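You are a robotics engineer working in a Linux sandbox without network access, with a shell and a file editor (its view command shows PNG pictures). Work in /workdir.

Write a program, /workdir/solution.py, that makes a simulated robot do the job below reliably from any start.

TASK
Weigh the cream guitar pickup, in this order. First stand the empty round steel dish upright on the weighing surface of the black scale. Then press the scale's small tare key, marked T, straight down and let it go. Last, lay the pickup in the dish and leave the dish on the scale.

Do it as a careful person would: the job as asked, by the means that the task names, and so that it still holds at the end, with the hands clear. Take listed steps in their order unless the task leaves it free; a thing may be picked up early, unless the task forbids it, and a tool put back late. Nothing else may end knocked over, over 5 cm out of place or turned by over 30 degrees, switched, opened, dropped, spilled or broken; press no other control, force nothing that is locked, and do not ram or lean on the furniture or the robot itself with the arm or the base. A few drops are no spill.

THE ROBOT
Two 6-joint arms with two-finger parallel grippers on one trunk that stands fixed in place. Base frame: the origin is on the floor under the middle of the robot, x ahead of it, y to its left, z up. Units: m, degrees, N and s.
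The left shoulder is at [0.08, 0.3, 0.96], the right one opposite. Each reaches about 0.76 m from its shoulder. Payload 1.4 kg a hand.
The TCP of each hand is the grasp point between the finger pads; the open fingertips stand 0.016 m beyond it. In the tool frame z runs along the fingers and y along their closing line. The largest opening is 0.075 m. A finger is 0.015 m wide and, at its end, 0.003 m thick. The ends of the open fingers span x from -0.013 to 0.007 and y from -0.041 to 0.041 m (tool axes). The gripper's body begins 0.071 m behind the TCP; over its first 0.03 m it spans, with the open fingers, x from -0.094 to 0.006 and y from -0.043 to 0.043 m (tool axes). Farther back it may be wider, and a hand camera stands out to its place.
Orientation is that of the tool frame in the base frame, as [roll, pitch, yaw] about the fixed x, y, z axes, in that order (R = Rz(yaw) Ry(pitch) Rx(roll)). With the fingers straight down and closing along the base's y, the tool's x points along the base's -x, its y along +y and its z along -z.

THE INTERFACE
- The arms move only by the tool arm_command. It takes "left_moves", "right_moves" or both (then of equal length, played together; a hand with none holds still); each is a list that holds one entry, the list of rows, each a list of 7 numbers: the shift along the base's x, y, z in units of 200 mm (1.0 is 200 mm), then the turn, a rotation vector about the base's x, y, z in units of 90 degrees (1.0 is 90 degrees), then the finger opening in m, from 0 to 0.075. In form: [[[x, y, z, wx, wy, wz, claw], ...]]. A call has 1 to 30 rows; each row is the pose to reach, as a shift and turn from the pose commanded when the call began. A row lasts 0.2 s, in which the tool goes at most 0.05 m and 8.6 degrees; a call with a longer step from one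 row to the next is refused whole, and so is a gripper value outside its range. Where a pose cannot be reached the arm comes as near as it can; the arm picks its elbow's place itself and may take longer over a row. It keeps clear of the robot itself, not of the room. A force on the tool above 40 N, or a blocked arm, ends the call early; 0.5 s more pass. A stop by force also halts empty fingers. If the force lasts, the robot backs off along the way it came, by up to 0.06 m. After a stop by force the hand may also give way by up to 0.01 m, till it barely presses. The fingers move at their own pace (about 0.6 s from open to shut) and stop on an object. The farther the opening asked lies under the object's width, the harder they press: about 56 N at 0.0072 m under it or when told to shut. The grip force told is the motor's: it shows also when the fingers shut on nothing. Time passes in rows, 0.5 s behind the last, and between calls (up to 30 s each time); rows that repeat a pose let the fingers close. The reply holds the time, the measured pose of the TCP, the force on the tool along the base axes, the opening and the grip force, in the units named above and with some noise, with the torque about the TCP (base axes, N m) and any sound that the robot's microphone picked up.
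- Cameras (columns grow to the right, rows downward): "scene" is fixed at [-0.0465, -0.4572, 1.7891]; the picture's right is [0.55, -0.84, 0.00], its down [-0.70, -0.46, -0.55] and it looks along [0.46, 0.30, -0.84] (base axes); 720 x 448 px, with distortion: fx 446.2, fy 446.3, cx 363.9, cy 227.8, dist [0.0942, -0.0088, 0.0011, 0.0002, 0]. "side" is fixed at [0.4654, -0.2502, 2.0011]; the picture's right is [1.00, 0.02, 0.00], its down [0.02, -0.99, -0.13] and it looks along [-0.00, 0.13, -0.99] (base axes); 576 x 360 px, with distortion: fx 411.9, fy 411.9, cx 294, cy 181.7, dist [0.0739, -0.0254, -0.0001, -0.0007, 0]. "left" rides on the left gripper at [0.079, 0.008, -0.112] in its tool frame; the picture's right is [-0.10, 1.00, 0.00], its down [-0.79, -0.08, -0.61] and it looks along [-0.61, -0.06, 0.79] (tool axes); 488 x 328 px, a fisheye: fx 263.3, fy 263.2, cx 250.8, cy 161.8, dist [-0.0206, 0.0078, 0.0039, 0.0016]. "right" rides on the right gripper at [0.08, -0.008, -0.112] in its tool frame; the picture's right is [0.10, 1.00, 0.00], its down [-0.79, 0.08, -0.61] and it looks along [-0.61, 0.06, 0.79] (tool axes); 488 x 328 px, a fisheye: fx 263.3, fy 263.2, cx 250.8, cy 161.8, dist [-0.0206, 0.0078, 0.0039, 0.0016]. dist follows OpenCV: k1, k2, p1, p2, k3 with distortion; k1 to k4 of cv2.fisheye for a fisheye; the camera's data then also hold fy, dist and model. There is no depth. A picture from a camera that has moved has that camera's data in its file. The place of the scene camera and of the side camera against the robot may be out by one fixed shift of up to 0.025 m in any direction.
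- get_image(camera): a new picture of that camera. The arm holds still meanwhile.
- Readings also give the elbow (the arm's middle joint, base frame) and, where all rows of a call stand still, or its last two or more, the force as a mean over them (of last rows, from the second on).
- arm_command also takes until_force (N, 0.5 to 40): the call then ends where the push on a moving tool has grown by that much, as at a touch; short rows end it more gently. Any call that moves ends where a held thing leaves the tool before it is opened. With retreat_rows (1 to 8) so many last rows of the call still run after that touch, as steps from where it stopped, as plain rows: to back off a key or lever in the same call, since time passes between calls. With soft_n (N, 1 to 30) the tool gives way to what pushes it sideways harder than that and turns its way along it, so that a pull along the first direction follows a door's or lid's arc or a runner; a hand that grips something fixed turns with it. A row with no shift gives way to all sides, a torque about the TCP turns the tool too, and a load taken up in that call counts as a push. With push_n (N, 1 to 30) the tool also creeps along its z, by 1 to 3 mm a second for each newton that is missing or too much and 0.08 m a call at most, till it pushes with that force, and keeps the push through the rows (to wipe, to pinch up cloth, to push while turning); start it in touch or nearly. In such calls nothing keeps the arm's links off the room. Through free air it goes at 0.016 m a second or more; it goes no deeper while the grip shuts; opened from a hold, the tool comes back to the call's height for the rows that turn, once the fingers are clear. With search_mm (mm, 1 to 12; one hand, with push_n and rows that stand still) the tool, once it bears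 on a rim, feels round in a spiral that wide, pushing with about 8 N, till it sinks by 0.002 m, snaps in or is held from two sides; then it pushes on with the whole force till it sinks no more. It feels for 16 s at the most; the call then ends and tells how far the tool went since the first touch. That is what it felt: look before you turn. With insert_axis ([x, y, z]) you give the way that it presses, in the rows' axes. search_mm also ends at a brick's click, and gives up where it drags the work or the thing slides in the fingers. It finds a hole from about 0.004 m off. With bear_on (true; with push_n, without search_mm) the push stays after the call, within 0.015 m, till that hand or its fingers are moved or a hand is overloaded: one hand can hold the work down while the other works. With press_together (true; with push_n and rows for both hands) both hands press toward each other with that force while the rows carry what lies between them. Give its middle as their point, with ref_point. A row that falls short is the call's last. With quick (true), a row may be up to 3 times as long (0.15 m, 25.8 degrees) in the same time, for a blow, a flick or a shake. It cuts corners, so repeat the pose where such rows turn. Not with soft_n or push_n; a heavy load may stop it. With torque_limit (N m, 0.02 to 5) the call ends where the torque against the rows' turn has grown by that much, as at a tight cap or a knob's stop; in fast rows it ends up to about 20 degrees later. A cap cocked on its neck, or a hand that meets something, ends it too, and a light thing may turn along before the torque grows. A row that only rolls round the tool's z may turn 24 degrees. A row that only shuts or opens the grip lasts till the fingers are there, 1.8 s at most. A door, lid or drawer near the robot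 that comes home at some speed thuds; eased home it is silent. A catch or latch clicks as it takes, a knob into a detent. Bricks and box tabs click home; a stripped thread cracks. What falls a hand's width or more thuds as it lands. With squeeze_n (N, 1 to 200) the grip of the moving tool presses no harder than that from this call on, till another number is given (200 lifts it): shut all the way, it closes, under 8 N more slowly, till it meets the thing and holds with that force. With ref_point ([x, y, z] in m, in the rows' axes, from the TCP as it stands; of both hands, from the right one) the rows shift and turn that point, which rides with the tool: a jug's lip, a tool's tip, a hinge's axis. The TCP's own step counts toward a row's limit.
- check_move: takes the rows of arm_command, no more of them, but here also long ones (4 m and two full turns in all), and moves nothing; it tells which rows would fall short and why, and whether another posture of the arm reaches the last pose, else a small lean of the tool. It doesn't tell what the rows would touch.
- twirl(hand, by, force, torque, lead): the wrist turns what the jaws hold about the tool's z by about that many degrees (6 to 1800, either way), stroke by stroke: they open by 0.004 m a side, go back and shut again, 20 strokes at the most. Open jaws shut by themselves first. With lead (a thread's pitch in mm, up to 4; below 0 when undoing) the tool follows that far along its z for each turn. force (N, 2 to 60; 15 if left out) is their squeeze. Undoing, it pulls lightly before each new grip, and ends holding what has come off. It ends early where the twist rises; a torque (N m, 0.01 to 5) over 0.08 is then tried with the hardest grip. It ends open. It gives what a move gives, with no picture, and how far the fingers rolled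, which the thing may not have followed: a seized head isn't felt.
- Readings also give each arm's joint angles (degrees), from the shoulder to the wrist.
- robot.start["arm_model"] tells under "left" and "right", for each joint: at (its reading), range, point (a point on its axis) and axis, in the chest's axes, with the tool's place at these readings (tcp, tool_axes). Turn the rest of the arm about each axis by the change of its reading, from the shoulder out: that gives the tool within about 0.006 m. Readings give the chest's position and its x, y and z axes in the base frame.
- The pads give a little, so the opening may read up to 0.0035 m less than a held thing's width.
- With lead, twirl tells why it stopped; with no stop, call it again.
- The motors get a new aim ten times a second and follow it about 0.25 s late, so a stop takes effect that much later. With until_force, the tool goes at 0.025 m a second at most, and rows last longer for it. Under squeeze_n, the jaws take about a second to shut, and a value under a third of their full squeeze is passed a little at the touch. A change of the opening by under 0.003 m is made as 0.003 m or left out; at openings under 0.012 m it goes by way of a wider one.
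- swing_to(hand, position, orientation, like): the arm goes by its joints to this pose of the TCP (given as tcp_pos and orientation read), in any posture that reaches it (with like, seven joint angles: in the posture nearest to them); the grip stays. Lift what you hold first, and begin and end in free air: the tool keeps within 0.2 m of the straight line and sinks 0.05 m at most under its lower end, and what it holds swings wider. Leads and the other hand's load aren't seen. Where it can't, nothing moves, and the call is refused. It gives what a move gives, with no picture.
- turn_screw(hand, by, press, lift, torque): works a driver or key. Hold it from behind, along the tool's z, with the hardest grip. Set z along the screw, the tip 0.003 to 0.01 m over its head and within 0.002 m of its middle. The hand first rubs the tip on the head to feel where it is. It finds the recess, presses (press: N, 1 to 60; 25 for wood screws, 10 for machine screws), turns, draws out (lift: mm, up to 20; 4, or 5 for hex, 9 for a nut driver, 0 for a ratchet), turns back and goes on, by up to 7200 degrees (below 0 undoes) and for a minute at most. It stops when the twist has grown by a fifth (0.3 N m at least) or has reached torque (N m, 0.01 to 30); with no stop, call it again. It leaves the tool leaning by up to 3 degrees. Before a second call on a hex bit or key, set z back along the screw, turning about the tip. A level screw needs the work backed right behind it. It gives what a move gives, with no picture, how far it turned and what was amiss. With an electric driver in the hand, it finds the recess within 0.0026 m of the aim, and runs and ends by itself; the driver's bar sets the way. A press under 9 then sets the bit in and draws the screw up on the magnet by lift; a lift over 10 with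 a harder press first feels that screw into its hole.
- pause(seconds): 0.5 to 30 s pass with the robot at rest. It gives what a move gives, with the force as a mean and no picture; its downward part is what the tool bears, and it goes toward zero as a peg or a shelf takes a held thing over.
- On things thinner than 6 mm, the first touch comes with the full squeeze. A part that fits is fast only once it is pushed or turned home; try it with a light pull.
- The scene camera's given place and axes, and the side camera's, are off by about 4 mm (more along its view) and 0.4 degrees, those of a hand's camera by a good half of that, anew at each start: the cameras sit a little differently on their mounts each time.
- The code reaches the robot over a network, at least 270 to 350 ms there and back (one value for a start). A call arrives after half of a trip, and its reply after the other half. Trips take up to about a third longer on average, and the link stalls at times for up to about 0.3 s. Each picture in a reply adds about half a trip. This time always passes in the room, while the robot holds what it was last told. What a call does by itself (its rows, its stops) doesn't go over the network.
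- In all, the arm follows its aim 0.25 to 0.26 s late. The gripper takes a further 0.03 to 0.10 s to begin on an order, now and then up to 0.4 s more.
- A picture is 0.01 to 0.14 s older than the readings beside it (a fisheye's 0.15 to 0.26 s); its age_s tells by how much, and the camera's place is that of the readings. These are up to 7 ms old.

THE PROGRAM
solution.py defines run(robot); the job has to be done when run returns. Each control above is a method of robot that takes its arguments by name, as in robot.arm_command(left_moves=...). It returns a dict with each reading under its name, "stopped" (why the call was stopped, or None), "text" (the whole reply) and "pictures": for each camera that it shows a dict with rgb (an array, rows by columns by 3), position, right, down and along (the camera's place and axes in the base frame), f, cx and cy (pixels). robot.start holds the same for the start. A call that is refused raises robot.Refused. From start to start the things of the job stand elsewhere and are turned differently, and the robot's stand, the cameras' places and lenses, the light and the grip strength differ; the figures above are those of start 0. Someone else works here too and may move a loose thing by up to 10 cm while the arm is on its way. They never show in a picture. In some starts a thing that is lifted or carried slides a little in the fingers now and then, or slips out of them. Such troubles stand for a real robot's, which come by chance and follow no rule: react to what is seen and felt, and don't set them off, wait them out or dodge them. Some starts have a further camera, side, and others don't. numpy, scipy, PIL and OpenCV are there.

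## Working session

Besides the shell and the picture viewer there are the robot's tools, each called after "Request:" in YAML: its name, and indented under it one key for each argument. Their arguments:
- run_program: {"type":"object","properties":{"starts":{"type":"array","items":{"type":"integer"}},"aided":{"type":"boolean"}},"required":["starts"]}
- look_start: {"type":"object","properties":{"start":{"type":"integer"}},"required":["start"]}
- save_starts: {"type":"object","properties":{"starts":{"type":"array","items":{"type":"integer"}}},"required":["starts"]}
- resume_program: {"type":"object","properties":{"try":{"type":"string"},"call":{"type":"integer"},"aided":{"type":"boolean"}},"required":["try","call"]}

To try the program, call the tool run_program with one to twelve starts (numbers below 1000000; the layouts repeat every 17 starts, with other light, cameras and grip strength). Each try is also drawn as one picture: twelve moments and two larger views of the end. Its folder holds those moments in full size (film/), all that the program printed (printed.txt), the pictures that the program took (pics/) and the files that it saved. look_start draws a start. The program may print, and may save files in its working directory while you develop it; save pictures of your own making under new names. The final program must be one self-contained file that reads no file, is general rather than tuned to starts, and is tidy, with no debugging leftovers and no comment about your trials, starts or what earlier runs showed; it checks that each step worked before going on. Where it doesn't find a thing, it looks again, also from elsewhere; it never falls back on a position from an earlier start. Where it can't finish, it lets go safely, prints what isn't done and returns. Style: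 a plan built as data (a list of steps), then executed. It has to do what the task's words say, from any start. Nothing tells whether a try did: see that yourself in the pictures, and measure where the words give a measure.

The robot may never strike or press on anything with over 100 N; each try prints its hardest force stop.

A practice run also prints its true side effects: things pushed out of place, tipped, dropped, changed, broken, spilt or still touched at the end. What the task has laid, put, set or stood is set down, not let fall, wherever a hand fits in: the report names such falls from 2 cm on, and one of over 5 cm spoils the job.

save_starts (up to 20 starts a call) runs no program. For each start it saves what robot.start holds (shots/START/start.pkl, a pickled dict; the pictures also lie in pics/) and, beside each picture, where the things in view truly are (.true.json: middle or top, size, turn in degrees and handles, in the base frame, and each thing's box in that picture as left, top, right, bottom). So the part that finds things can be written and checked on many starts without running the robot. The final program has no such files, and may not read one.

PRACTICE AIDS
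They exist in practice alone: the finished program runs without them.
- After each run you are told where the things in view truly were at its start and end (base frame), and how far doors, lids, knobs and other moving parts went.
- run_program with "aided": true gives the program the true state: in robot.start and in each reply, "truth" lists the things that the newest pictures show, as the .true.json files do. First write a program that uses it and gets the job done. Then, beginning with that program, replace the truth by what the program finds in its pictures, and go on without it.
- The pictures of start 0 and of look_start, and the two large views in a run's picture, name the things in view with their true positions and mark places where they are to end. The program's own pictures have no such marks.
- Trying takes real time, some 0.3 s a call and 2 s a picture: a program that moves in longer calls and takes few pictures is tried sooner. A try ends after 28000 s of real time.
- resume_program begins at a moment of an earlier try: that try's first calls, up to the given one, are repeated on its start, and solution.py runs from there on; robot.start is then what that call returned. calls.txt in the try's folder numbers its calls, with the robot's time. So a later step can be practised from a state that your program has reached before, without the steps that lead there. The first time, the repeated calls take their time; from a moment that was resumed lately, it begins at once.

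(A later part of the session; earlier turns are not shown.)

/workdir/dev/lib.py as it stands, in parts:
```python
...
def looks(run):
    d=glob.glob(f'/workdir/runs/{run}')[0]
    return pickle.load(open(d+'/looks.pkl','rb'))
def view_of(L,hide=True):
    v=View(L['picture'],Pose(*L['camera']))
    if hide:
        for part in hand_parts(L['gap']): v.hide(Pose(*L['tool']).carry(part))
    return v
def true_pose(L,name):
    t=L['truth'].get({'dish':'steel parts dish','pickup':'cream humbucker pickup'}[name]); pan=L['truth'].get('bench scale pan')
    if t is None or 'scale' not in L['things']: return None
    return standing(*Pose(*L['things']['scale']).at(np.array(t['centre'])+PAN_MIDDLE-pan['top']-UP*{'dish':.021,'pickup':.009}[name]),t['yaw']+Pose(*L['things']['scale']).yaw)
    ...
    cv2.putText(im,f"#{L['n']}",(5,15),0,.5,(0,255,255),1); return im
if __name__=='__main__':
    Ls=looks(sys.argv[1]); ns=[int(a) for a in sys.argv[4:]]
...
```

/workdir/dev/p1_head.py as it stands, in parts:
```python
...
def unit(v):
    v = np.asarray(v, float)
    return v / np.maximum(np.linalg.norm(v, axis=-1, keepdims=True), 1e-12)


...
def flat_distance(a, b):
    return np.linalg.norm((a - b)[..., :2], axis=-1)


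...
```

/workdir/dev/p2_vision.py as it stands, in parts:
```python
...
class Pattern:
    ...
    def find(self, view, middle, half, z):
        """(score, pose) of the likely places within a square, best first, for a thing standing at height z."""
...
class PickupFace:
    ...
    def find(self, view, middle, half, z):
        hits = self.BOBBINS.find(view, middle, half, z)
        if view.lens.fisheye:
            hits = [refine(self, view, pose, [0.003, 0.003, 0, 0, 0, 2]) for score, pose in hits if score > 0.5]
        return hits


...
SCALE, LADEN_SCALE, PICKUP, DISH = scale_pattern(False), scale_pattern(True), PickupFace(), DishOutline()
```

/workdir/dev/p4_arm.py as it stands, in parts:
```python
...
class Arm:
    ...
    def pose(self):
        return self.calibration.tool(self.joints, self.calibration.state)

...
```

Request:
run_program:
  starts: [137,129,133,123,131]
  aided: true

```text
start 137: the program ran to its end; ended at 570 s after 229 calls; force stops 0; side effects: none; picture: runs/017_start137/film.png
truly, at the start (base frame, m): steel parts dish middle [0.636, -0.367, 0.921], turned -14.0 degrees; bench scale pan top [0.608, 0.016, 0.918], turned -90.0 degrees; bench scale tare button middle [0.504, -0.039, 0.919], slid to -0.0 (shut 0.0, open 0.002); cream humbucker pickup middle [0.687, -0.21, 0.909], turned 98.0 degrees; parts dish top [0.636, -0.367, 0.914], turned -14.0 degrees; bench scale middle [0.59, 0.016, 0.909], turned -90.0 degrees
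truly, at the end (base frame, m): steel parts dish middle [0.611, 0.02, 0.939], turned 119.0 degrees; bench scale pan top [0.608, 0.016, 0.918], turned -90.0 degrees; bench scale tare button middle [0.504, -0.039, 0.919], slid to -0.0 (shut 0.0, open 0.002); cream humbucker pickup middle [0.619, 0.027, 0.941], turned 121.0 degrees; parts dish top [0.611, 0.02, 0.932], turned 119.0 degrees; bench scale middle [0.59, 0.016, 0.909], turned -90.0 degrees; amber control knob middle [0.795, -0.362, 0.993], turned -180.0 degrees; third second parts cabinet drawer middle [0.813, -0.361, 1.002], slid to 0.0 (shut 0.0, open 0.125); second second parts cabinet drawer middle [0.813, -0.361, 1.075], slid to 0.0 (shut 0.0, open 0.125); bottom second parts cabinet drawer middle [0.813, -0.361, 0.929], slid to 0.0 (shut 0.0, open 0.125); third left parts cabinet drawer middle [0.813, -0.264, 1.002], slid to 0.0 (shut 0.0, open 0.125); third third parts cabinet drawer middle [0.813, -0.458, 1.002], slid to 0.0 (shut 0.0, open 0.125); second left parts cabinet drawer middle [0.813, -0.264, 1.075], slid to 0.0 (shut 0.0, open 0.125); second third parts cabinet drawer middle [0.813, -0.458, 1.075], slid to 0.0 (shut 0.0, open 0.125); top second parts cabinet drawer middle [0.813, -0.361, 1.148], slid to 0.0 (shut 0.0, open 0.125); bottom left parts cabinet drawer middle [0.813, -0.264, 0.929], slid to 0.0 (shut 0.0, open 0.125)
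truly, parts that move: bench scale tare button slides from 0 (shut) to 2 (open) mm: -0 at the start, -0 to 2 on the way, -0 at the end; third second parts cabinet drawer slides from 0 (shut) to 125 (open) mm: 0 at the start, 0 to 0 on the way, 0 at the end; second second parts cabinet drawer slides from 0 (shut) to 125 (open) mm: 0 at the start, 0 to 0 on the way, 0 at the end; third left parts cabinet drawer slides from 0 (shut) to 125 (open) mm: 0 at the start, 0 to 0 on the way, 0 at the end; second left parts cabinet drawer slides from 0 (shut) to 125 (open) mm: 0 at the start, 0 to 0 on the way, 0 at the end; bottom second parts cabinet drawer slides from 0 (shut) to 125 (open) mm: 0 at the start, 0 to 0 on the way, 0 at the end; third third parts cabinet drawer slides from 0 (shut) to 125 (open) mm: 0 at the start, 0 to 0 on the way, 0 at the end; bottom left parts cabinet drawer slides from 0 (shut) to 125 (open) mm: 0 at the start, 0 to 0 on the way, 0 at the end
Trying to stand the dish on the scale: dropped on purpose.
Trying to stand the dish on the scale: the dish is nowhere to be seen.
Trying to stand the dish on the scale: the dish is nowhere to be seen.
Trying to stand the dish on the scale: the dish is nowhere to be seen.
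Trying to stand the dish on the scale: the dish is nowhere to be seen.
Trying to stand the dish on the scale: the dish is not where it was.
Trying to stand the dish on the scale: the dish is not where it was.
Done: the pickup lies in the dish on the tared scale.

start 129: the program ran to its end; ended at 105 s after 43 calls; force stops 0; side effects: none; picture: runs/017_start129/film.png
truly, at the start (base frame, m): steel parts dish middle [0.568, -0.487, 0.921], turned 156.0 degrees; bench scale pan top [0.608, -0.116, 0.918], turned -90.0 degrees; bench scale tare button middle [0.504, -0.171, 0.919], slid to -0.0 (shut 0.0, open 0.002); cream humbucker pickup middle [0.535, -0.326, 0.909], turned 26.0 degrees; parts dish top [0.568, -0.487, 0.914], turned 156.0 degrees
truly, at the end (base frame, m): steel parts dish middle [0.594, -0.218, 0.934], turned -176.0 degrees; bench scale pan top [0.608, -0.116, 0.918], turned -90.0 degrees; bench scale tare button middle [0.504, -0.171, 0.919], slid to -0.0 (shut 0.0, open 0.002); cream humbucker pickup middle [0.535, -0.326, 0.909], turned 26.0 degrees; parts dish top [0.594, -0.215, 0.928], turned -176.0 degrees; bench scale middle [0.59, -0.116, 0.909], turned -90.0 degrees; potentiometer middle [0.794, -0.362, 1.073], turned 180.0 degrees; amber control knob middle [0.795, -0.362, 0.993], turned -180.0 degrees; potentiometer middle [0.794, -0.265, 1.073], turned 180.0 degrees; black control knob middle [0.794, -0.265, 0.993], turned -180.0 degrees; third second parts cabinet drawer middle [0.813, -0.361, 1.002], slid to 0.0 (shut 0.0, open 0.125); second second parts cabinet drawer middle [0.813, -0.361, 1.075], slid to 0.0 (shut 0.0, open 0.125); spare bridge post middle [0.8, -0.459, 0.995], turned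 -171.0 degrees; third left parts cabinet drawer middle [0.813, -0.264, 1.002], slid to 0.0 (shut 0.0, open 0.125); second left parts cabinet drawer middle [0.813, -0.264, 1.075], slid to 0.0 (shut 0.0, open 0.125); bottom second parts cabinet drawer middle [0.813, -0.361, 0.929], slid to 0.0 (shut 0.0, open 0.125)
truly, parts that move: bench scale tare button slides from 0 (shut) to 2 (open) mm: -0 at the start, -0 to -0 on the way, -0 at the end; third second parts cabinet drawer slides from 0 (shut) to 125 (open) mm: 0 at the start, 0 to 0 on the way, 0 at the end; second second parts cabinet drawer slides from 0 (shut) to 125 (open) mm: 0 at the start, 0 to 0 on the way, 0 at the end; third left parts cabinet drawer slides from 0 (shut) to 125 (open) mm: 0 at the start, 0 to 0 on the way, 0 at the end; second left parts cabinet drawer slides from 0 (shut) to 125 (open) mm: 0 at the start, 0 to 0 on the way, 0 at the end; bottom second parts cabinet drawer slides from 0 (shut) to 125 (open) mm: 0 at the start, 0 to 0 on the way, 0 at the end; bottom left parts cabinet drawer slides from 0 (shut) to 125 (open) mm: 0 at the start, 0 to 0 on the way, 0 at the end; top left parts cabinet drawer slides from 0 (shut) to 125 (open) mm: 0 at the start, 0 to 0 on the way, 0 at the end
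Trying to stand the dish on the scale: dropped on purpose.
Trying to stand the dish on the scale: there is no way to look there.
Trying to stand the dish on the scale: there is no way to look there.
Trying to stand the dish on the scale: there is no way to look there.
Trying to stand the dish on the scale: there is no way to look there.
Trying to stand the dish on the scale: there is no way to look there.
Trying to stand the dish on the scale: there is no way to look there.
Trying to stand the dish on the scale: there is no way to look there.
Not done: stand the dish on the scale; press the tare key; lay the pickup in the dish

start 133: the program ran to its end; ended at 159 s after 63 calls; force stops 0; side effects: none; picture: runs/017_start133/film.png
truly, at the start (base frame, m): steel parts dish middle [0.628, -0.487, 0.921], turned 10.0 degrees; bench scale pan top [0.608, -0.062, 0.918], turned -90.0 degrees; bench scale tare button middle [0.504, -0.117, 0.919], slid to -0.0 (shut 0.0, open 0.002); cream humbucker pickup middle [0.628, -0.232, 0.909], turned -87.0 degrees; parts dish top [0.628, -0.487, 0.914], turned 10.0 degrees; bench scale middle [0.59, -0.062, 0.909], turned -90.0 degrees
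truly, at the end (base frame, m): steel parts dish middle [0.653, -0.5, 0.939], turned 4.0 degrees; bench scale pan top [0.608, -0.062, 0.918], turned -90.0 degrees; bench scale tare button middle [0.504, -0.117, 0.919], slid to -0.0 (shut 0.0, open 0.002); cream humbucker pickup middle [0.634, -0.509, 0.909], turned 172.0 degrees; parts dish top [0.653, -0.501, 0.932], turned 4.0 degrees; bench scale middle [0.59, -0.062, 0.909], turned -90.0 degrees; potentiometer middle [0.794, -0.362, 1.073], turned 180.0 degrees; amber control knob middle [0.795, -0.362, 0.993], turned -180.0 degrees; potentiometer middle [0.794, -0.265, 1.073], turned 180.0 degrees; black control knob middle [0.794, -0.265, 0.993], turned -180.0 degrees; third second parts cabinet drawer middle [0.813, -0.361, 1.002], slid to 0.0 (shut 0.0, open 0.125); second second parts cabinet drawer middle [0.813, -0.361, 1.075], slid to 0.0 (shut 0.0, open 0.125); third left parts cabinet drawer middle [0.813, -0.264, 1.002], slid to 0.0 (shut 0.0, open 0.125); second left parts cabinet drawer middle [0.813, -0.264, 1.075], slid to 0.0 (shut 0.0, open 0.125); bottom second parts cabinet drawer middle [0.813, -0.361, 0.929], slid to 0.0 (shut 0.0, open 0.125); third third parts cabinet drawer middle [0.813, -0.458, 1.002], slid to 0.0 (shut 0.0, open 0.125)
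truly, parts that move: bench scale tare button slides from 0 (shut) to 2 (open) mm: -0 at the start, -0 to -0 on the way, -0 at the end; third second parts cabinet drawer slides from 0 (shut) to 125 (open) mm: 0 at the start, 0 to 0 on the way, 0 at the end; second second parts cabinet drawer slides from 0 (shut) to 125 (open) mm: 0 at the start, 0 to 0 on the way, 0 at the end; third left parts cabinet drawer slides from 0 (shut) to 125 (open) mm: 0 at the start, 0 to 0 on the way, 0 at the end; second left parts cabinet drawer slides from 0 (shut) to 125 (open) mm: 0 at the start, 0 to 0 on the way, 0 at the end; bottom second parts cabinet drawer slides from 0 (shut) to 125 (open) mm: 0 at the start, 0 to 0 on the way, 0 at the end; third third parts cabinet drawer slides from 0 (shut) to 125 (open) mm: 0 at the start, 0 to 0 on the way, 0 at the end; bottom left parts cabinet drawer slides from 0 (shut) to 125 (open) mm: 0 at the start, 0 to 0 on the way, 0 at the end
Trying to stand the dish on the scale: dropped on purpose.
Trying to stand the dish on the scale: the dish is nowhere to be seen.
Trying to stand the dish on the scale: there is no way to look there.
Trying to stand the dish on the scale: there is no way to look there.
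Trying to stand the dish on the scale: there is no way to look there.
Trying to stand the dish on the scale: there is no way to look there.
Trying to stand the dish on the scale: there is no way to look there.
Trying to stand the dish on the scale: there is no way to look there.
Not done: stand the dish on the scale; press the tare key; lay the pickup in the dish

start 123: the program ran to its end; ended at 238 s after 108 calls; force stops 0; side effects: none; picture: runs/017_start123/film.png
truly, at the start (base frame, m): steel parts dish middle [0.614, -0.358, 0.921], turned 29.0 degrees; bench scale pan top [0.572, -0.02, 0.918], turned -90.0 degrees; bench scale tare button middle [0.468, -0.075, 0.919], slid to -0.0 (shut 0.0, open 0.002); cream humbucker pickup middle [0.501, -0.218, 0.909], turned 178.0 degrees; parts dish top [0.614, -0.358, 0.914], turned 29.0 degrees; bench scale middle [0.554, -0.02, 0.909], turned -90.0 degrees
truly, at the end (base frame, m): steel parts dish middle [0.569, -0.021, 0.939], turned 68.0 degrees; bench scale pan top [0.572, -0.02, 0.918], turned -90.0 degrees; bench scale tare button middle [0.468, -0.075, 0.919], slid to -0.0 (shut 0.0, open 0.002); cream humbucker pickup middle [0.574, -0.02, 0.941], turned -151.0 degrees; parts dish top [0.569, -0.021, 0.932], turned 68.0 degrees; bench scale middle [0.554, -0.02, 0.909], turned -90.0 degrees; amber control knob middle [0.795, -0.362, 0.993], turned -180.0 degrees; black control knob middle [0.794, -0.265, 0.993], turned -180.0 degrees; third second parts cabinet drawer middle [0.813, -0.361, 1.002], slid to 0.0 (shut 0.0, open 0.125); second second parts cabinet drawer middle [0.813, -0.361, 1.075], slid to 0.0 (shut 0.0, open 0.125); third left parts cabinet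 drawer middle [0.813, -0.264, 1.002], slid to 0.0 (shut 0.0, open 0.125); second left parts cabinet drawer middle [0.813, -0.264, 1.075], slid to 0.0 (shut 0.0, open 0.125); bottom second parts cabinet drawer middle [0.813, -0.361, 0.929], slid to 0.0 (shut 0.0, open 0.125); third third parts cabinet drawer middle [0.813, -0.458, 1.002], slid to 0.0 (shut 0.0, open 0.125); second third parts cabinet drawer middle [0.813, -0.458, 1.075], slid to 0.0 (shut 0.0, open 0.125); top second parts cabinet drawer middle [0.813, -0.361, 1.148], slid to 0.0 (shut 0.0, open 0.125)
truly, parts that move: bench scale tare button slides from 0 (shut) to 2 (open) mm: -0 at the start, -0 to 2 on the way, -0 at the end; third second parts cabinet drawer slides from 0 (shut) to 125 (open) mm: 0 at the start, 0 to 0 on the way, 0 at the end; second second parts cabinet drawer slides from 0 (shut) to 125 (open) mm: 0 at the start, 0 to 0 on the way, 0 at the end; third left parts cabinet drawer slides from 0 (shut) to 125 (open) mm: 0 at the start, 0 to 0 on the way, 0 at the end; second left parts cabinet drawer slides from 0 (shut) to 125 (open) mm: 0 at the start, 0 to 0 on the way, 0 at the end; bottom second parts cabinet drawer slides from 0 (shut) to 125 (open) mm: 0 at the start, 0 to 0 on the way, 0 at the end; third third parts cabinet drawer slides from 0 (shut) to 125 (open) mm: 0 at the start, 0 to 0 on the way, 0 at the end; bottom left parts cabinet drawer slides from 0 (shut) to 125 (open) mm: 0 at the start, 0 to 0 on the way, 0 at the end
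Trying to stand the dish on the scale: dropped on purpose.
Trying to lay the pickup in the dish: the move ended early: stopped in row 7 (right hand): the held thing left the tool; the commanded pose is now the measured one.
Done: the pickup lies in the dish on the tared scale.

start 131: the program ran to its end; ended at 185 s after 75 calls; force stops 0; side effects: none; picture: runs/017_start131/film.png
truly, at the start (base frame, m): steel parts dish middle [0.612, -0.409, 0.921], turned 99.0 degrees; bench scale pan top [0.608, 0.031, 0.918], turned -90.0 degrees; bench scale tare button middle [0.504, -0.024, 0.919], slid to -0.0 (shut 0.0, open 0.002); cream humbucker pickup middle [0.586, -0.236, 0.909], turned -18.0 degrees; parts dish top [0.612, -0.409, 0.914], turned 99.0 degrees; bench scale middle [0.59, 0.031, 0.909], turned -90.0 degrees
truly, at the end (base frame, m): steel parts dish middle [0.609, -0.231, 0.939], turned 124.0 degrees; bench scale pan top [0.608, 0.031, 0.918], turned -90.0 degrees; bench scale tare button middle [0.504, -0.024, 0.919], slid to -0.0 (shut 0.0, open 0.002); cream humbucker pickup middle [0.586, -0.236, 0.909], turned -18.0 degrees; parts dish top [0.609, -0.231, 0.932], turned 124.0 degrees; bench scale middle [0.59, 0.031, 0.909], turned -90.0 degrees; potentiometer middle [0.794, -0.362, 1.073], turned 180.0 degrees; amber control knob middle [0.795, -0.362, 0.993], turned -180.0 degrees; potentiometer middle [0.794, -0.265, 1.073], turned 180.0 degrees; black control knob middle [0.794, -0.265, 0.993], turned -180.0 degrees; third second parts cabinet drawer middle [0.813, -0.361, 1.002], slid to 0.0 (shut 0.0, open 0.125); second second parts cabinet drawer middle [0.813, -0.361, 1.075], slid to 0.0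 (shut 0.0, open 0.125); spare bridge post middle [0.8, -0.459, 0.995], turned -171.0 degrees; third left parts cabinet drawer middle [0.813, -0.264, 1.002], slid to 0.0 (shut 0.0, open 0.125); second left parts cabinet drawer middle [0.813, -0.264, 1.075], slid to 0.0 (shut 0.0, open 0.125); bottom second parts cabinet drawer middle [0.813, -0.361, 0.929], slid to 0.0 (shut 0.0, open 0.125)
truly, parts that move: bench scale tare button slides from 0 (shut) to 2 (open) mm: -0 at the start, -0 to -0 on the way, -0 at the end; third second parts cabinet drawer slides from 0 (shut) to 125 (open) mm: 0 at the start, 0 to 0 on the way, 0 at the end; second second parts cabinet drawer slides from 0 (shut) to 125 (open) mm: 0 at the start, 0 to 0 on the way, 0 at the end; third left parts cabinet drawer slides from 0 (shut) to 125 (open) mm: 0 at the start, 0 to 0 on the way, 0 at the end; second left parts cabinet drawer slides from 0 (shut) to 125 (open) mm: 0 at the start, 0 to 0 on the way, 0 at the end; bottom second parts cabinet drawer slides from 0 (shut) to 125 (open) mm: 0 at the start, 0 to 0 on the way, 0 at the end; bottom left parts cabinet drawer slides from 0 (shut) to 125 (open) mm: 0 at the start, 0 to 0 on the way, 0 at the end; top left parts cabinet drawer slides from 0 (shut) to 125 (open) mm: 0 at the start, 0 to 0 on the way, 0 at the end
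Trying to stand the dish on the scale: dropped on purpose.
Trying to stand the dish on the scale: the dish is not where it was.
Trying to stand the dish on the scale: the dish is not where it was.
Trying to stand the dish on the scale: the dish is not where it was.
Trying to stand the dish on the scale: the dish is not where it was.
Trying to stand the dish on the scale: the dish is not where it was.
Trying to stand the dish on the scale: the dish is not where it was.
Trying to stand the dish on the scale: the dish is not where it was.
Not done: stand the dish on the scale; press the tare key
```

```bash
cd /workdir; for s in 133 129; do echo "--- $s"; awk '/DROP/{f=1} f' runs/017_start$s/dbg.txt | grep -vE "^ settle|^== (take|approach|set_down)$|^LOOK|^== recover|^== move_dish$" | cut -c1-150 | head -42; done
```

```text
--- 133
DROP dish at [ 597.8 -180.2  939.7] edge 36
  #22 t62 n19 g[ 534.1 -204.8  974.9] e[-4.1  1.1  1.2] a0.8 F[-4.8 -2.1 -7. ] gap 3.2/55   
  #23 t64 n3 g[ 534.1 -204.8  974.9] e[-1.2  1.8  3.8] a0.4 F[-2.6 -2.2 -4.2] gap 23.3/1   
  #24 t66 n3 g[ 534.1 -204.8  974.9] e[1.5 2.1 7.9] a1.2 F[3.4 1.6 0.2] gap 1.8/56   
== move_dish TROUBLE dropped on purpose
  #25 t72 n24 g[ 544.2 -463.4  976.2] e[ 7.2  1.3 10.3] a2.5 F[-7.1  2.4 -3.2] gap 1.6/54   
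  #26 t75 n6 g[ 546.8 -472.   944.2] e[18.1 -3.8 26.9] a6.3 F[-0.2  1.1  4.7] gap 1.8/55   
  #27 t78 n10 g[ 547.4 -474.1  936.2] e[14.5 -2.  31.1] a6.0 F[-3.6  1.9  6.3] gap 1.9/55   
  #28 t80 n2 g[ 547.4 -474.1  932.2] e[14.7 -2.8 32.6] a6.1 F[1.9 0.6 8.8] gap 1.8/55   
  #29 t81 n2 g[ 547.4 -474.1  928.2] e[15.6 -3.6 35.4] a6.6 F[2.2 0.2 9.8] gap 1.9/55   
== let_go
  #30 t84 n5 g[ 563.1 -477.7  963.6] e[ 3.4 -0.1  5.9] a1.2 F[-4.5  1.2 -1.4] gap 1.9/55   
  #31 t86 n3 g[ 563.1 -477.7  963.6] e[1.9 0.6 5.2] a0.8 F[-2.8  0.1 -0.6] gap 26.9/0   
  #32 t87 n1 g[ 564.9 -477.1  968.8] e[-0.1  0.6 -2.4] a0.1 F[ 3.5 -1.5  0.9] gap 26.9/0   
  #33 t89 n5 g[ 558.1 -462.4 1018.8] e[-1.   0.   2.6] a0.5 F[-8.3  0.7 -3.3] gap 26.9/0   
  #34 t94 n17 g[ 574.2 -472.2 1037.2] e[ 0.9  0.2 -5.1] a0.5 F[ 0.9  0.2 -0.2] gap 75.0/0   
SPOT dish None
  #36 t98 n9 g[ 400. -350. 1030.] e[-0.4 -0.2 -0.6] a0.3 F[ 2.3 -0.1  1.4] gap 75.0/0   
  #39 t103 n11 g[ 586.3 -475.3 1054.5] e[-0.6  0.6 -0.7] a0.2 F[-6.5  1.7 -2.9] gap 75.0/0   
SPOT dish None
  #41 t108 n16 g[ 506.9 -115.8 1014.1] e[ 0.4 -1.8 -3.8] a0.2 F[1.9 0.2 0.5] gap 75.0/0   
SPOT dish None
  #43 t113 n10 g[ 463.4 -339.9 1003.7] e[-3.1  0.7 -1.4] a0.4 F[ 6.2 -0.8  2.7] gap 75.0/0   
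SPOT dish None
  #45 t116 n8 g[ 525.7 -507.4 1061. ] e[-0.7  0.1 -2.9] a0.5 F[-2.8  0.7 -2.9] gap 75.0/0   
SPOT dish [ 671.8 -505.8  900.2] 0.0 score 0.39 ERR [ 33.6  -8.5 -18. ] yaw -4.1 true tilt 0
  #47 t119 n4 g[ 586.9 -481.8 1013.4] e[-1.2  0.2 -0.1] a0.1 F[ 1.1 -0.1  2.6] gap 75.0/0   
SPOT dish [ 751.  -480.1  900.2] 0.0 score 0.42 ERR [112.8  17.  -18. ] yaw -4.1 true tilt 0
  #49 t123 n7 g[ 658.  -461.7 1007.3] e[-1.  -1.1  0.7] a0.3 F[-9.2  1.1 -2.9] gap 75.0/0   
SPOT dish None
  #51 t129 n22 g[ 558.9 -374.4  996.2] e[-1.3  0.5 -3. ] a0.4 F[ 6.4 -0.8  1.6] gap 75.0/0   
SPOT dish None
  #53 t134 n12 g[ 539.6 -229.9 1018. ] e[-2.5  1.   3.9] a0.2 F[-3.7  0.  -4. ] gap 75.0/0   
SPOT dish None
  #55 t139 n14 g[ 539.4  -94.8 1031.5] e[ 0.7  0.4 -4.5] a0.7 F[0.1 0.1 0.4] gap 75.0/0   
SPOT dish None
  #57 t145 n18 g[526.4  44.8 998.7] e[-0.4 -0.1 -1.9] a0.6 F[-5.2 -4.1 -3.1] gap 75.0/0   
SPOT dish None
== move_dish TROUBLE the dish is nowhere to be seen
  #59 t152 n22 g[ 634.1 -449.6  991. ] e[-1.5  1.1 -6. ] a0.8 F[ 5.  -1.9  0.9] gap 75.0/0   
SPOT dish [ 835.9 -460.8  899.8] 0.0 score 0.44 ERR [194.7  34.2 -18. ] yaw -4.5 true tilt 0
  #61 t155 n2 g[ 622.4 -417.5 1003.6] e[-2.4  1.6 -4.2] a0.8 F[ 7.  -2.5  2. ] gap 75.0/0   
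--- 129
DROP dish at [ 581.8 -208.1  937.1] edge 10
  #25 t66 n18 g[ 514.4 -219.2  971.3] e[-2.  -1.7  6.7] a1.2 F[-6.2 -0.2 -5.5] gap 4.6/60   
  #26 t68 n3 g[ 514.4 -219.2  971.3] e[ 6.7 -0.6 12.5] a3.2 F[ 0.2  0.1 -2. ] gap 24.6/0   
  #27 t70 n3 g[ 514.4 -219.2  971.3] e[ 8.2 -0.3 14.8] a3.6 F[ 1.3 -0.7 -0.9] gap 0.0/41   
== move_dish TROUBLE dropped on purpose
== let_go
  #28 t71 n1 g[ 522.6 -219.5  986.2] e[ 0.7 -0.7 -0.2] a0.2 F[1.5 0.  0. ] gap 0.0/41   
  #29 t73 n3 g[ 522.6 -219.5  986.2] e[ 0.3 -0.3 -0.1] a0.2 F[-0.9 -0.9 -0.5] gap 25.1/0   
  #30 t75 n1 g[ 522.9 -219.8  986. ] e[ 0.1 -0.5 -0. ] a0.0 F[-0.9 -0.7 -1.4] gap 25.1/0   
  #31 t77 n5 g[ 515.5 -230.4 1036. ] e[-0.4  0.6  1.9] a0.3 F[-5.1  0.2 -2.9] gap 25.1/0   
  #32 t82 n19 g[ 535.  -219.2 1057.1] e[2.3 0.7 0.1] a0.1 F[-0.1 -0.1  1.8] gap 75.1/0   
SPOT dish None
  #34 t86 n8 g[ 400. -350. 1030.] e[1.5 1.1 0.6] a0.2 F[ 5.8 -1.   2.2] gap 75.1/0   
  #37 t92 n12 g[ 524.8 -238.8 1082.7] e[ 1.7  1.5 -0.1] a0.1 F[-5.8 -1.8 -4.2] gap 75.1/0   
SPOT dish None
  #39 t96 n12 g[ 446.4  -34.3 1020.8] e[-0.6 -0.7 -0.3] a0.4 F[-0.5 -1.2  0.9] gap 75.1/0   
SPOT dish None
  #41 t101 n12 g[ 599.2 -265.1  986.5] e[-0.3 -0.2 -1.3] a0.6 F[6.4 0.5 2.2] gap 75.1/0   
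SPOT dish [ 963.1 -252.4  898.2] 0.0 score 0.54 ERR [383.5 -38.8 -13. ] yaw -4.2 true tilt 20
== move_dish TROUBLE there is no way to look there
== move_dish TROUBLE there is no way to look there
== move_dish TROUBLE there is no way to look there
== move_dish TROUBLE there is no way to look there
== move_dish TROUBLE there is no way to look there
== move_dish TROUBLE there is no way to look there
== move_dish TROUBLE there is no way to look there
== withdraw
  #43 t105 n9 g[ 400. -350. 1030.] e[-1.3  0.2 -1.2] a0.4 F[ 4.2 -0.5  3.3] gap 75.1/0   
```

View /workdir/runs/017_start133/film.png

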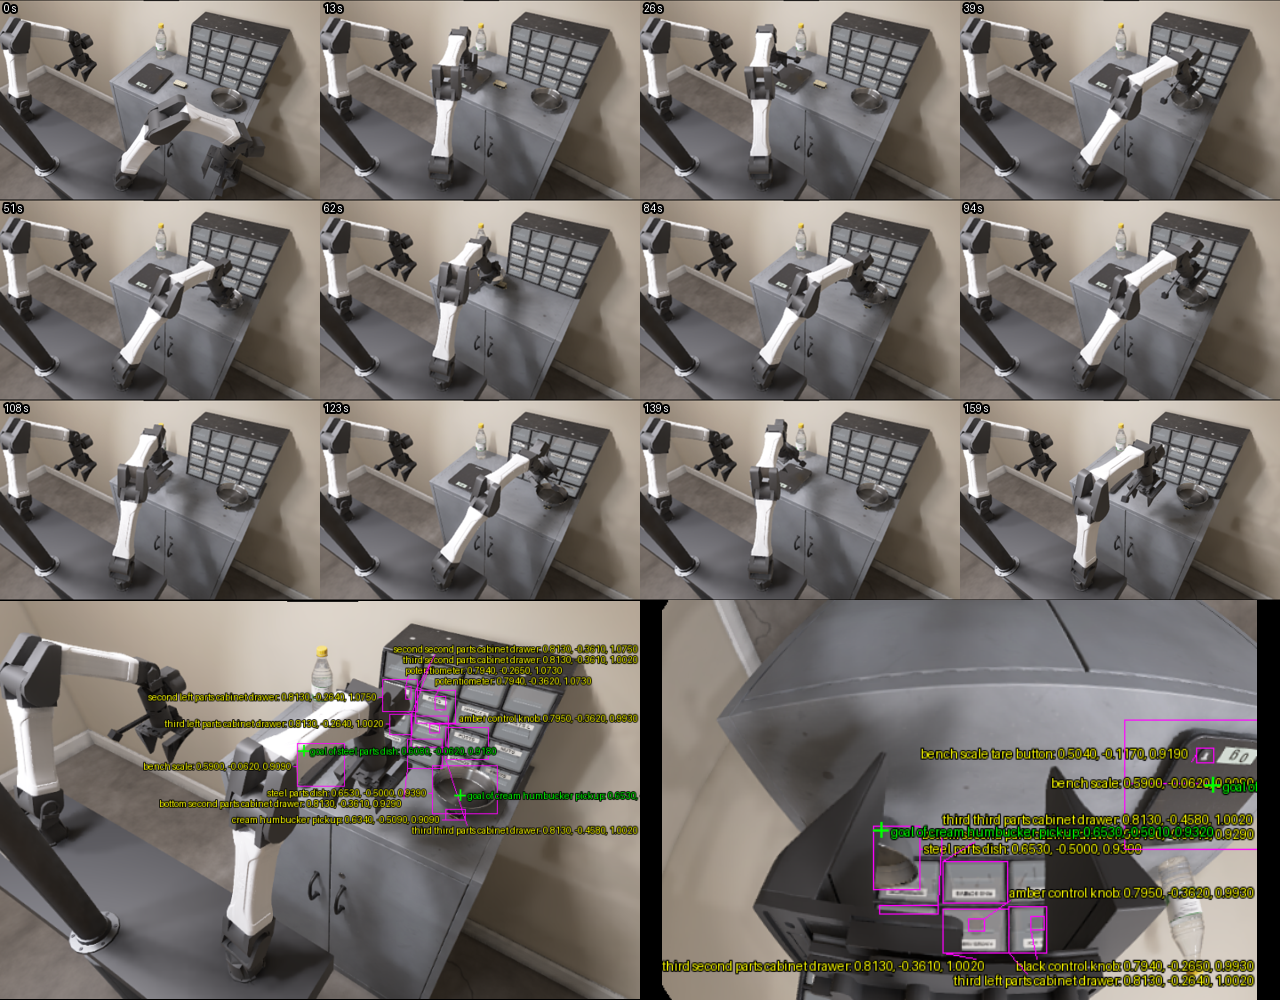

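```bash
cd /workdir/dev; cat > t_fpd.py <<'EOF'
from lib import *
from multiprocessing import Pool
def one(run):
    out=[]
    for L in looks(run)[:45]:
        if 'scale' not in L['things']: continue
        tp=true_pose(L,'dish')
        if tp is None or (0.001<L['gap']<0.038) or 0.06<L['gap']<0.07: continue
        v=view_of(L); z0=L['things']['scale'][0][2]
        d=v.pose.R@unit([0,-.33,1]); mid=v.pose.p+d*.24
        if v.pose.p[2]>1.2 or L['gap']<.07: continue
        upset=L['truth']['steel parts dish'].get('tilt',0)>3 or (abs(tp.p[2]-z0)>.008 and flat_distance(tp.p,L['things']['scale'][0])>.06)
        z=z0+(.018 if flat_distance(mid,L['things']['scale'][0])<.08 else 0)
        for s,p in DISH.find(v,mid,.16,z):
            dd=flat_distance(p.p,tp.p); el=np.degrees(np.arctan2(v.pose.p[2]-z-.042,flat_distance(v.pose.p,p.p)))
            if dd<.012 and abs(z-tp.p[2])<.005 and not upset and flat_distance(mid,p.p)<.07: out.append((1,s,el,p.p[0],run,L['n']))
            elif dd>.05: out.append((0,s,el,p.p[0],run,L['n']))
    return out
if __name__=='__main__':
    runs=[os.path.basename(r) for pat in sys.argv[1:] for r in sorted(glob.glob('/workdir/runs/'+pat))]
    R=sum(Pool(2).map(one,runs),[])
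    T=np.array([r[1:4] for r in R if r[0]]); print('true',len(T),'score pct',np.percentile(T[:,0],[0,2,10,50]),'elev',np.percentile(T[:,1],[0,2,10,50]))
    F=np.array([r[1:4] for r in R if not r[0]])
    for lo,hi in ((0,10),(10,15),(15,20),(20,25),(25,30),(30,40),(40,90)):
        X=F[(F[:,1]>=lo)&(F[:,1]<hi)]
        if len(X): print('false elev',lo,hi,len(X),'top',np.sort(X[:,0])[::-1][:5],'x',X[np.argsort(-X[:,0])[:5],2])
EOF
time python3 t_fpd.py '016*' '017*' '015*'
```

```text
true 141 score pct [0.38 0.45 0.47 0.55] elev [18.08 18.61 20.31 28.07]
false elev 0 10 4 top [0.33 0.31 0.3  0.22] x [0.88 0.87 0.87 0.81]
false elev 10 15 101 top [0.48 0.47 0.46 0.43 0.41] x [0.85 0.85 0.81 0.84 0.83]
false elev 15 20 173 top [0.37 0.37 0.36 0.35 0.35] x [0.79 0.53 0.7  0.67 0.8 ]
false elev 20 25 287 top [0.42 0.39 0.38 0.38 0.38] x [0.75 0.76 0.53 0.78 0.78]
false elev 25 30 157 top [0.42 0.4  0.39 0.39 0.39] x [0.77 0.71 0.74 0.75 0.77]
false elev 30 40 237 top [0.41 0.41 0.39 0.39 0.38] x [0.64 0.64 0.64 0.73 0.75]
false elev 40 90 194 top [0.33 0.32 0.32 0.31 0.31] x [0.52 0.35 0.35 0.52 0.52]
real	0m35.258s
user	1m6.218s
sys	0m0.814s
```

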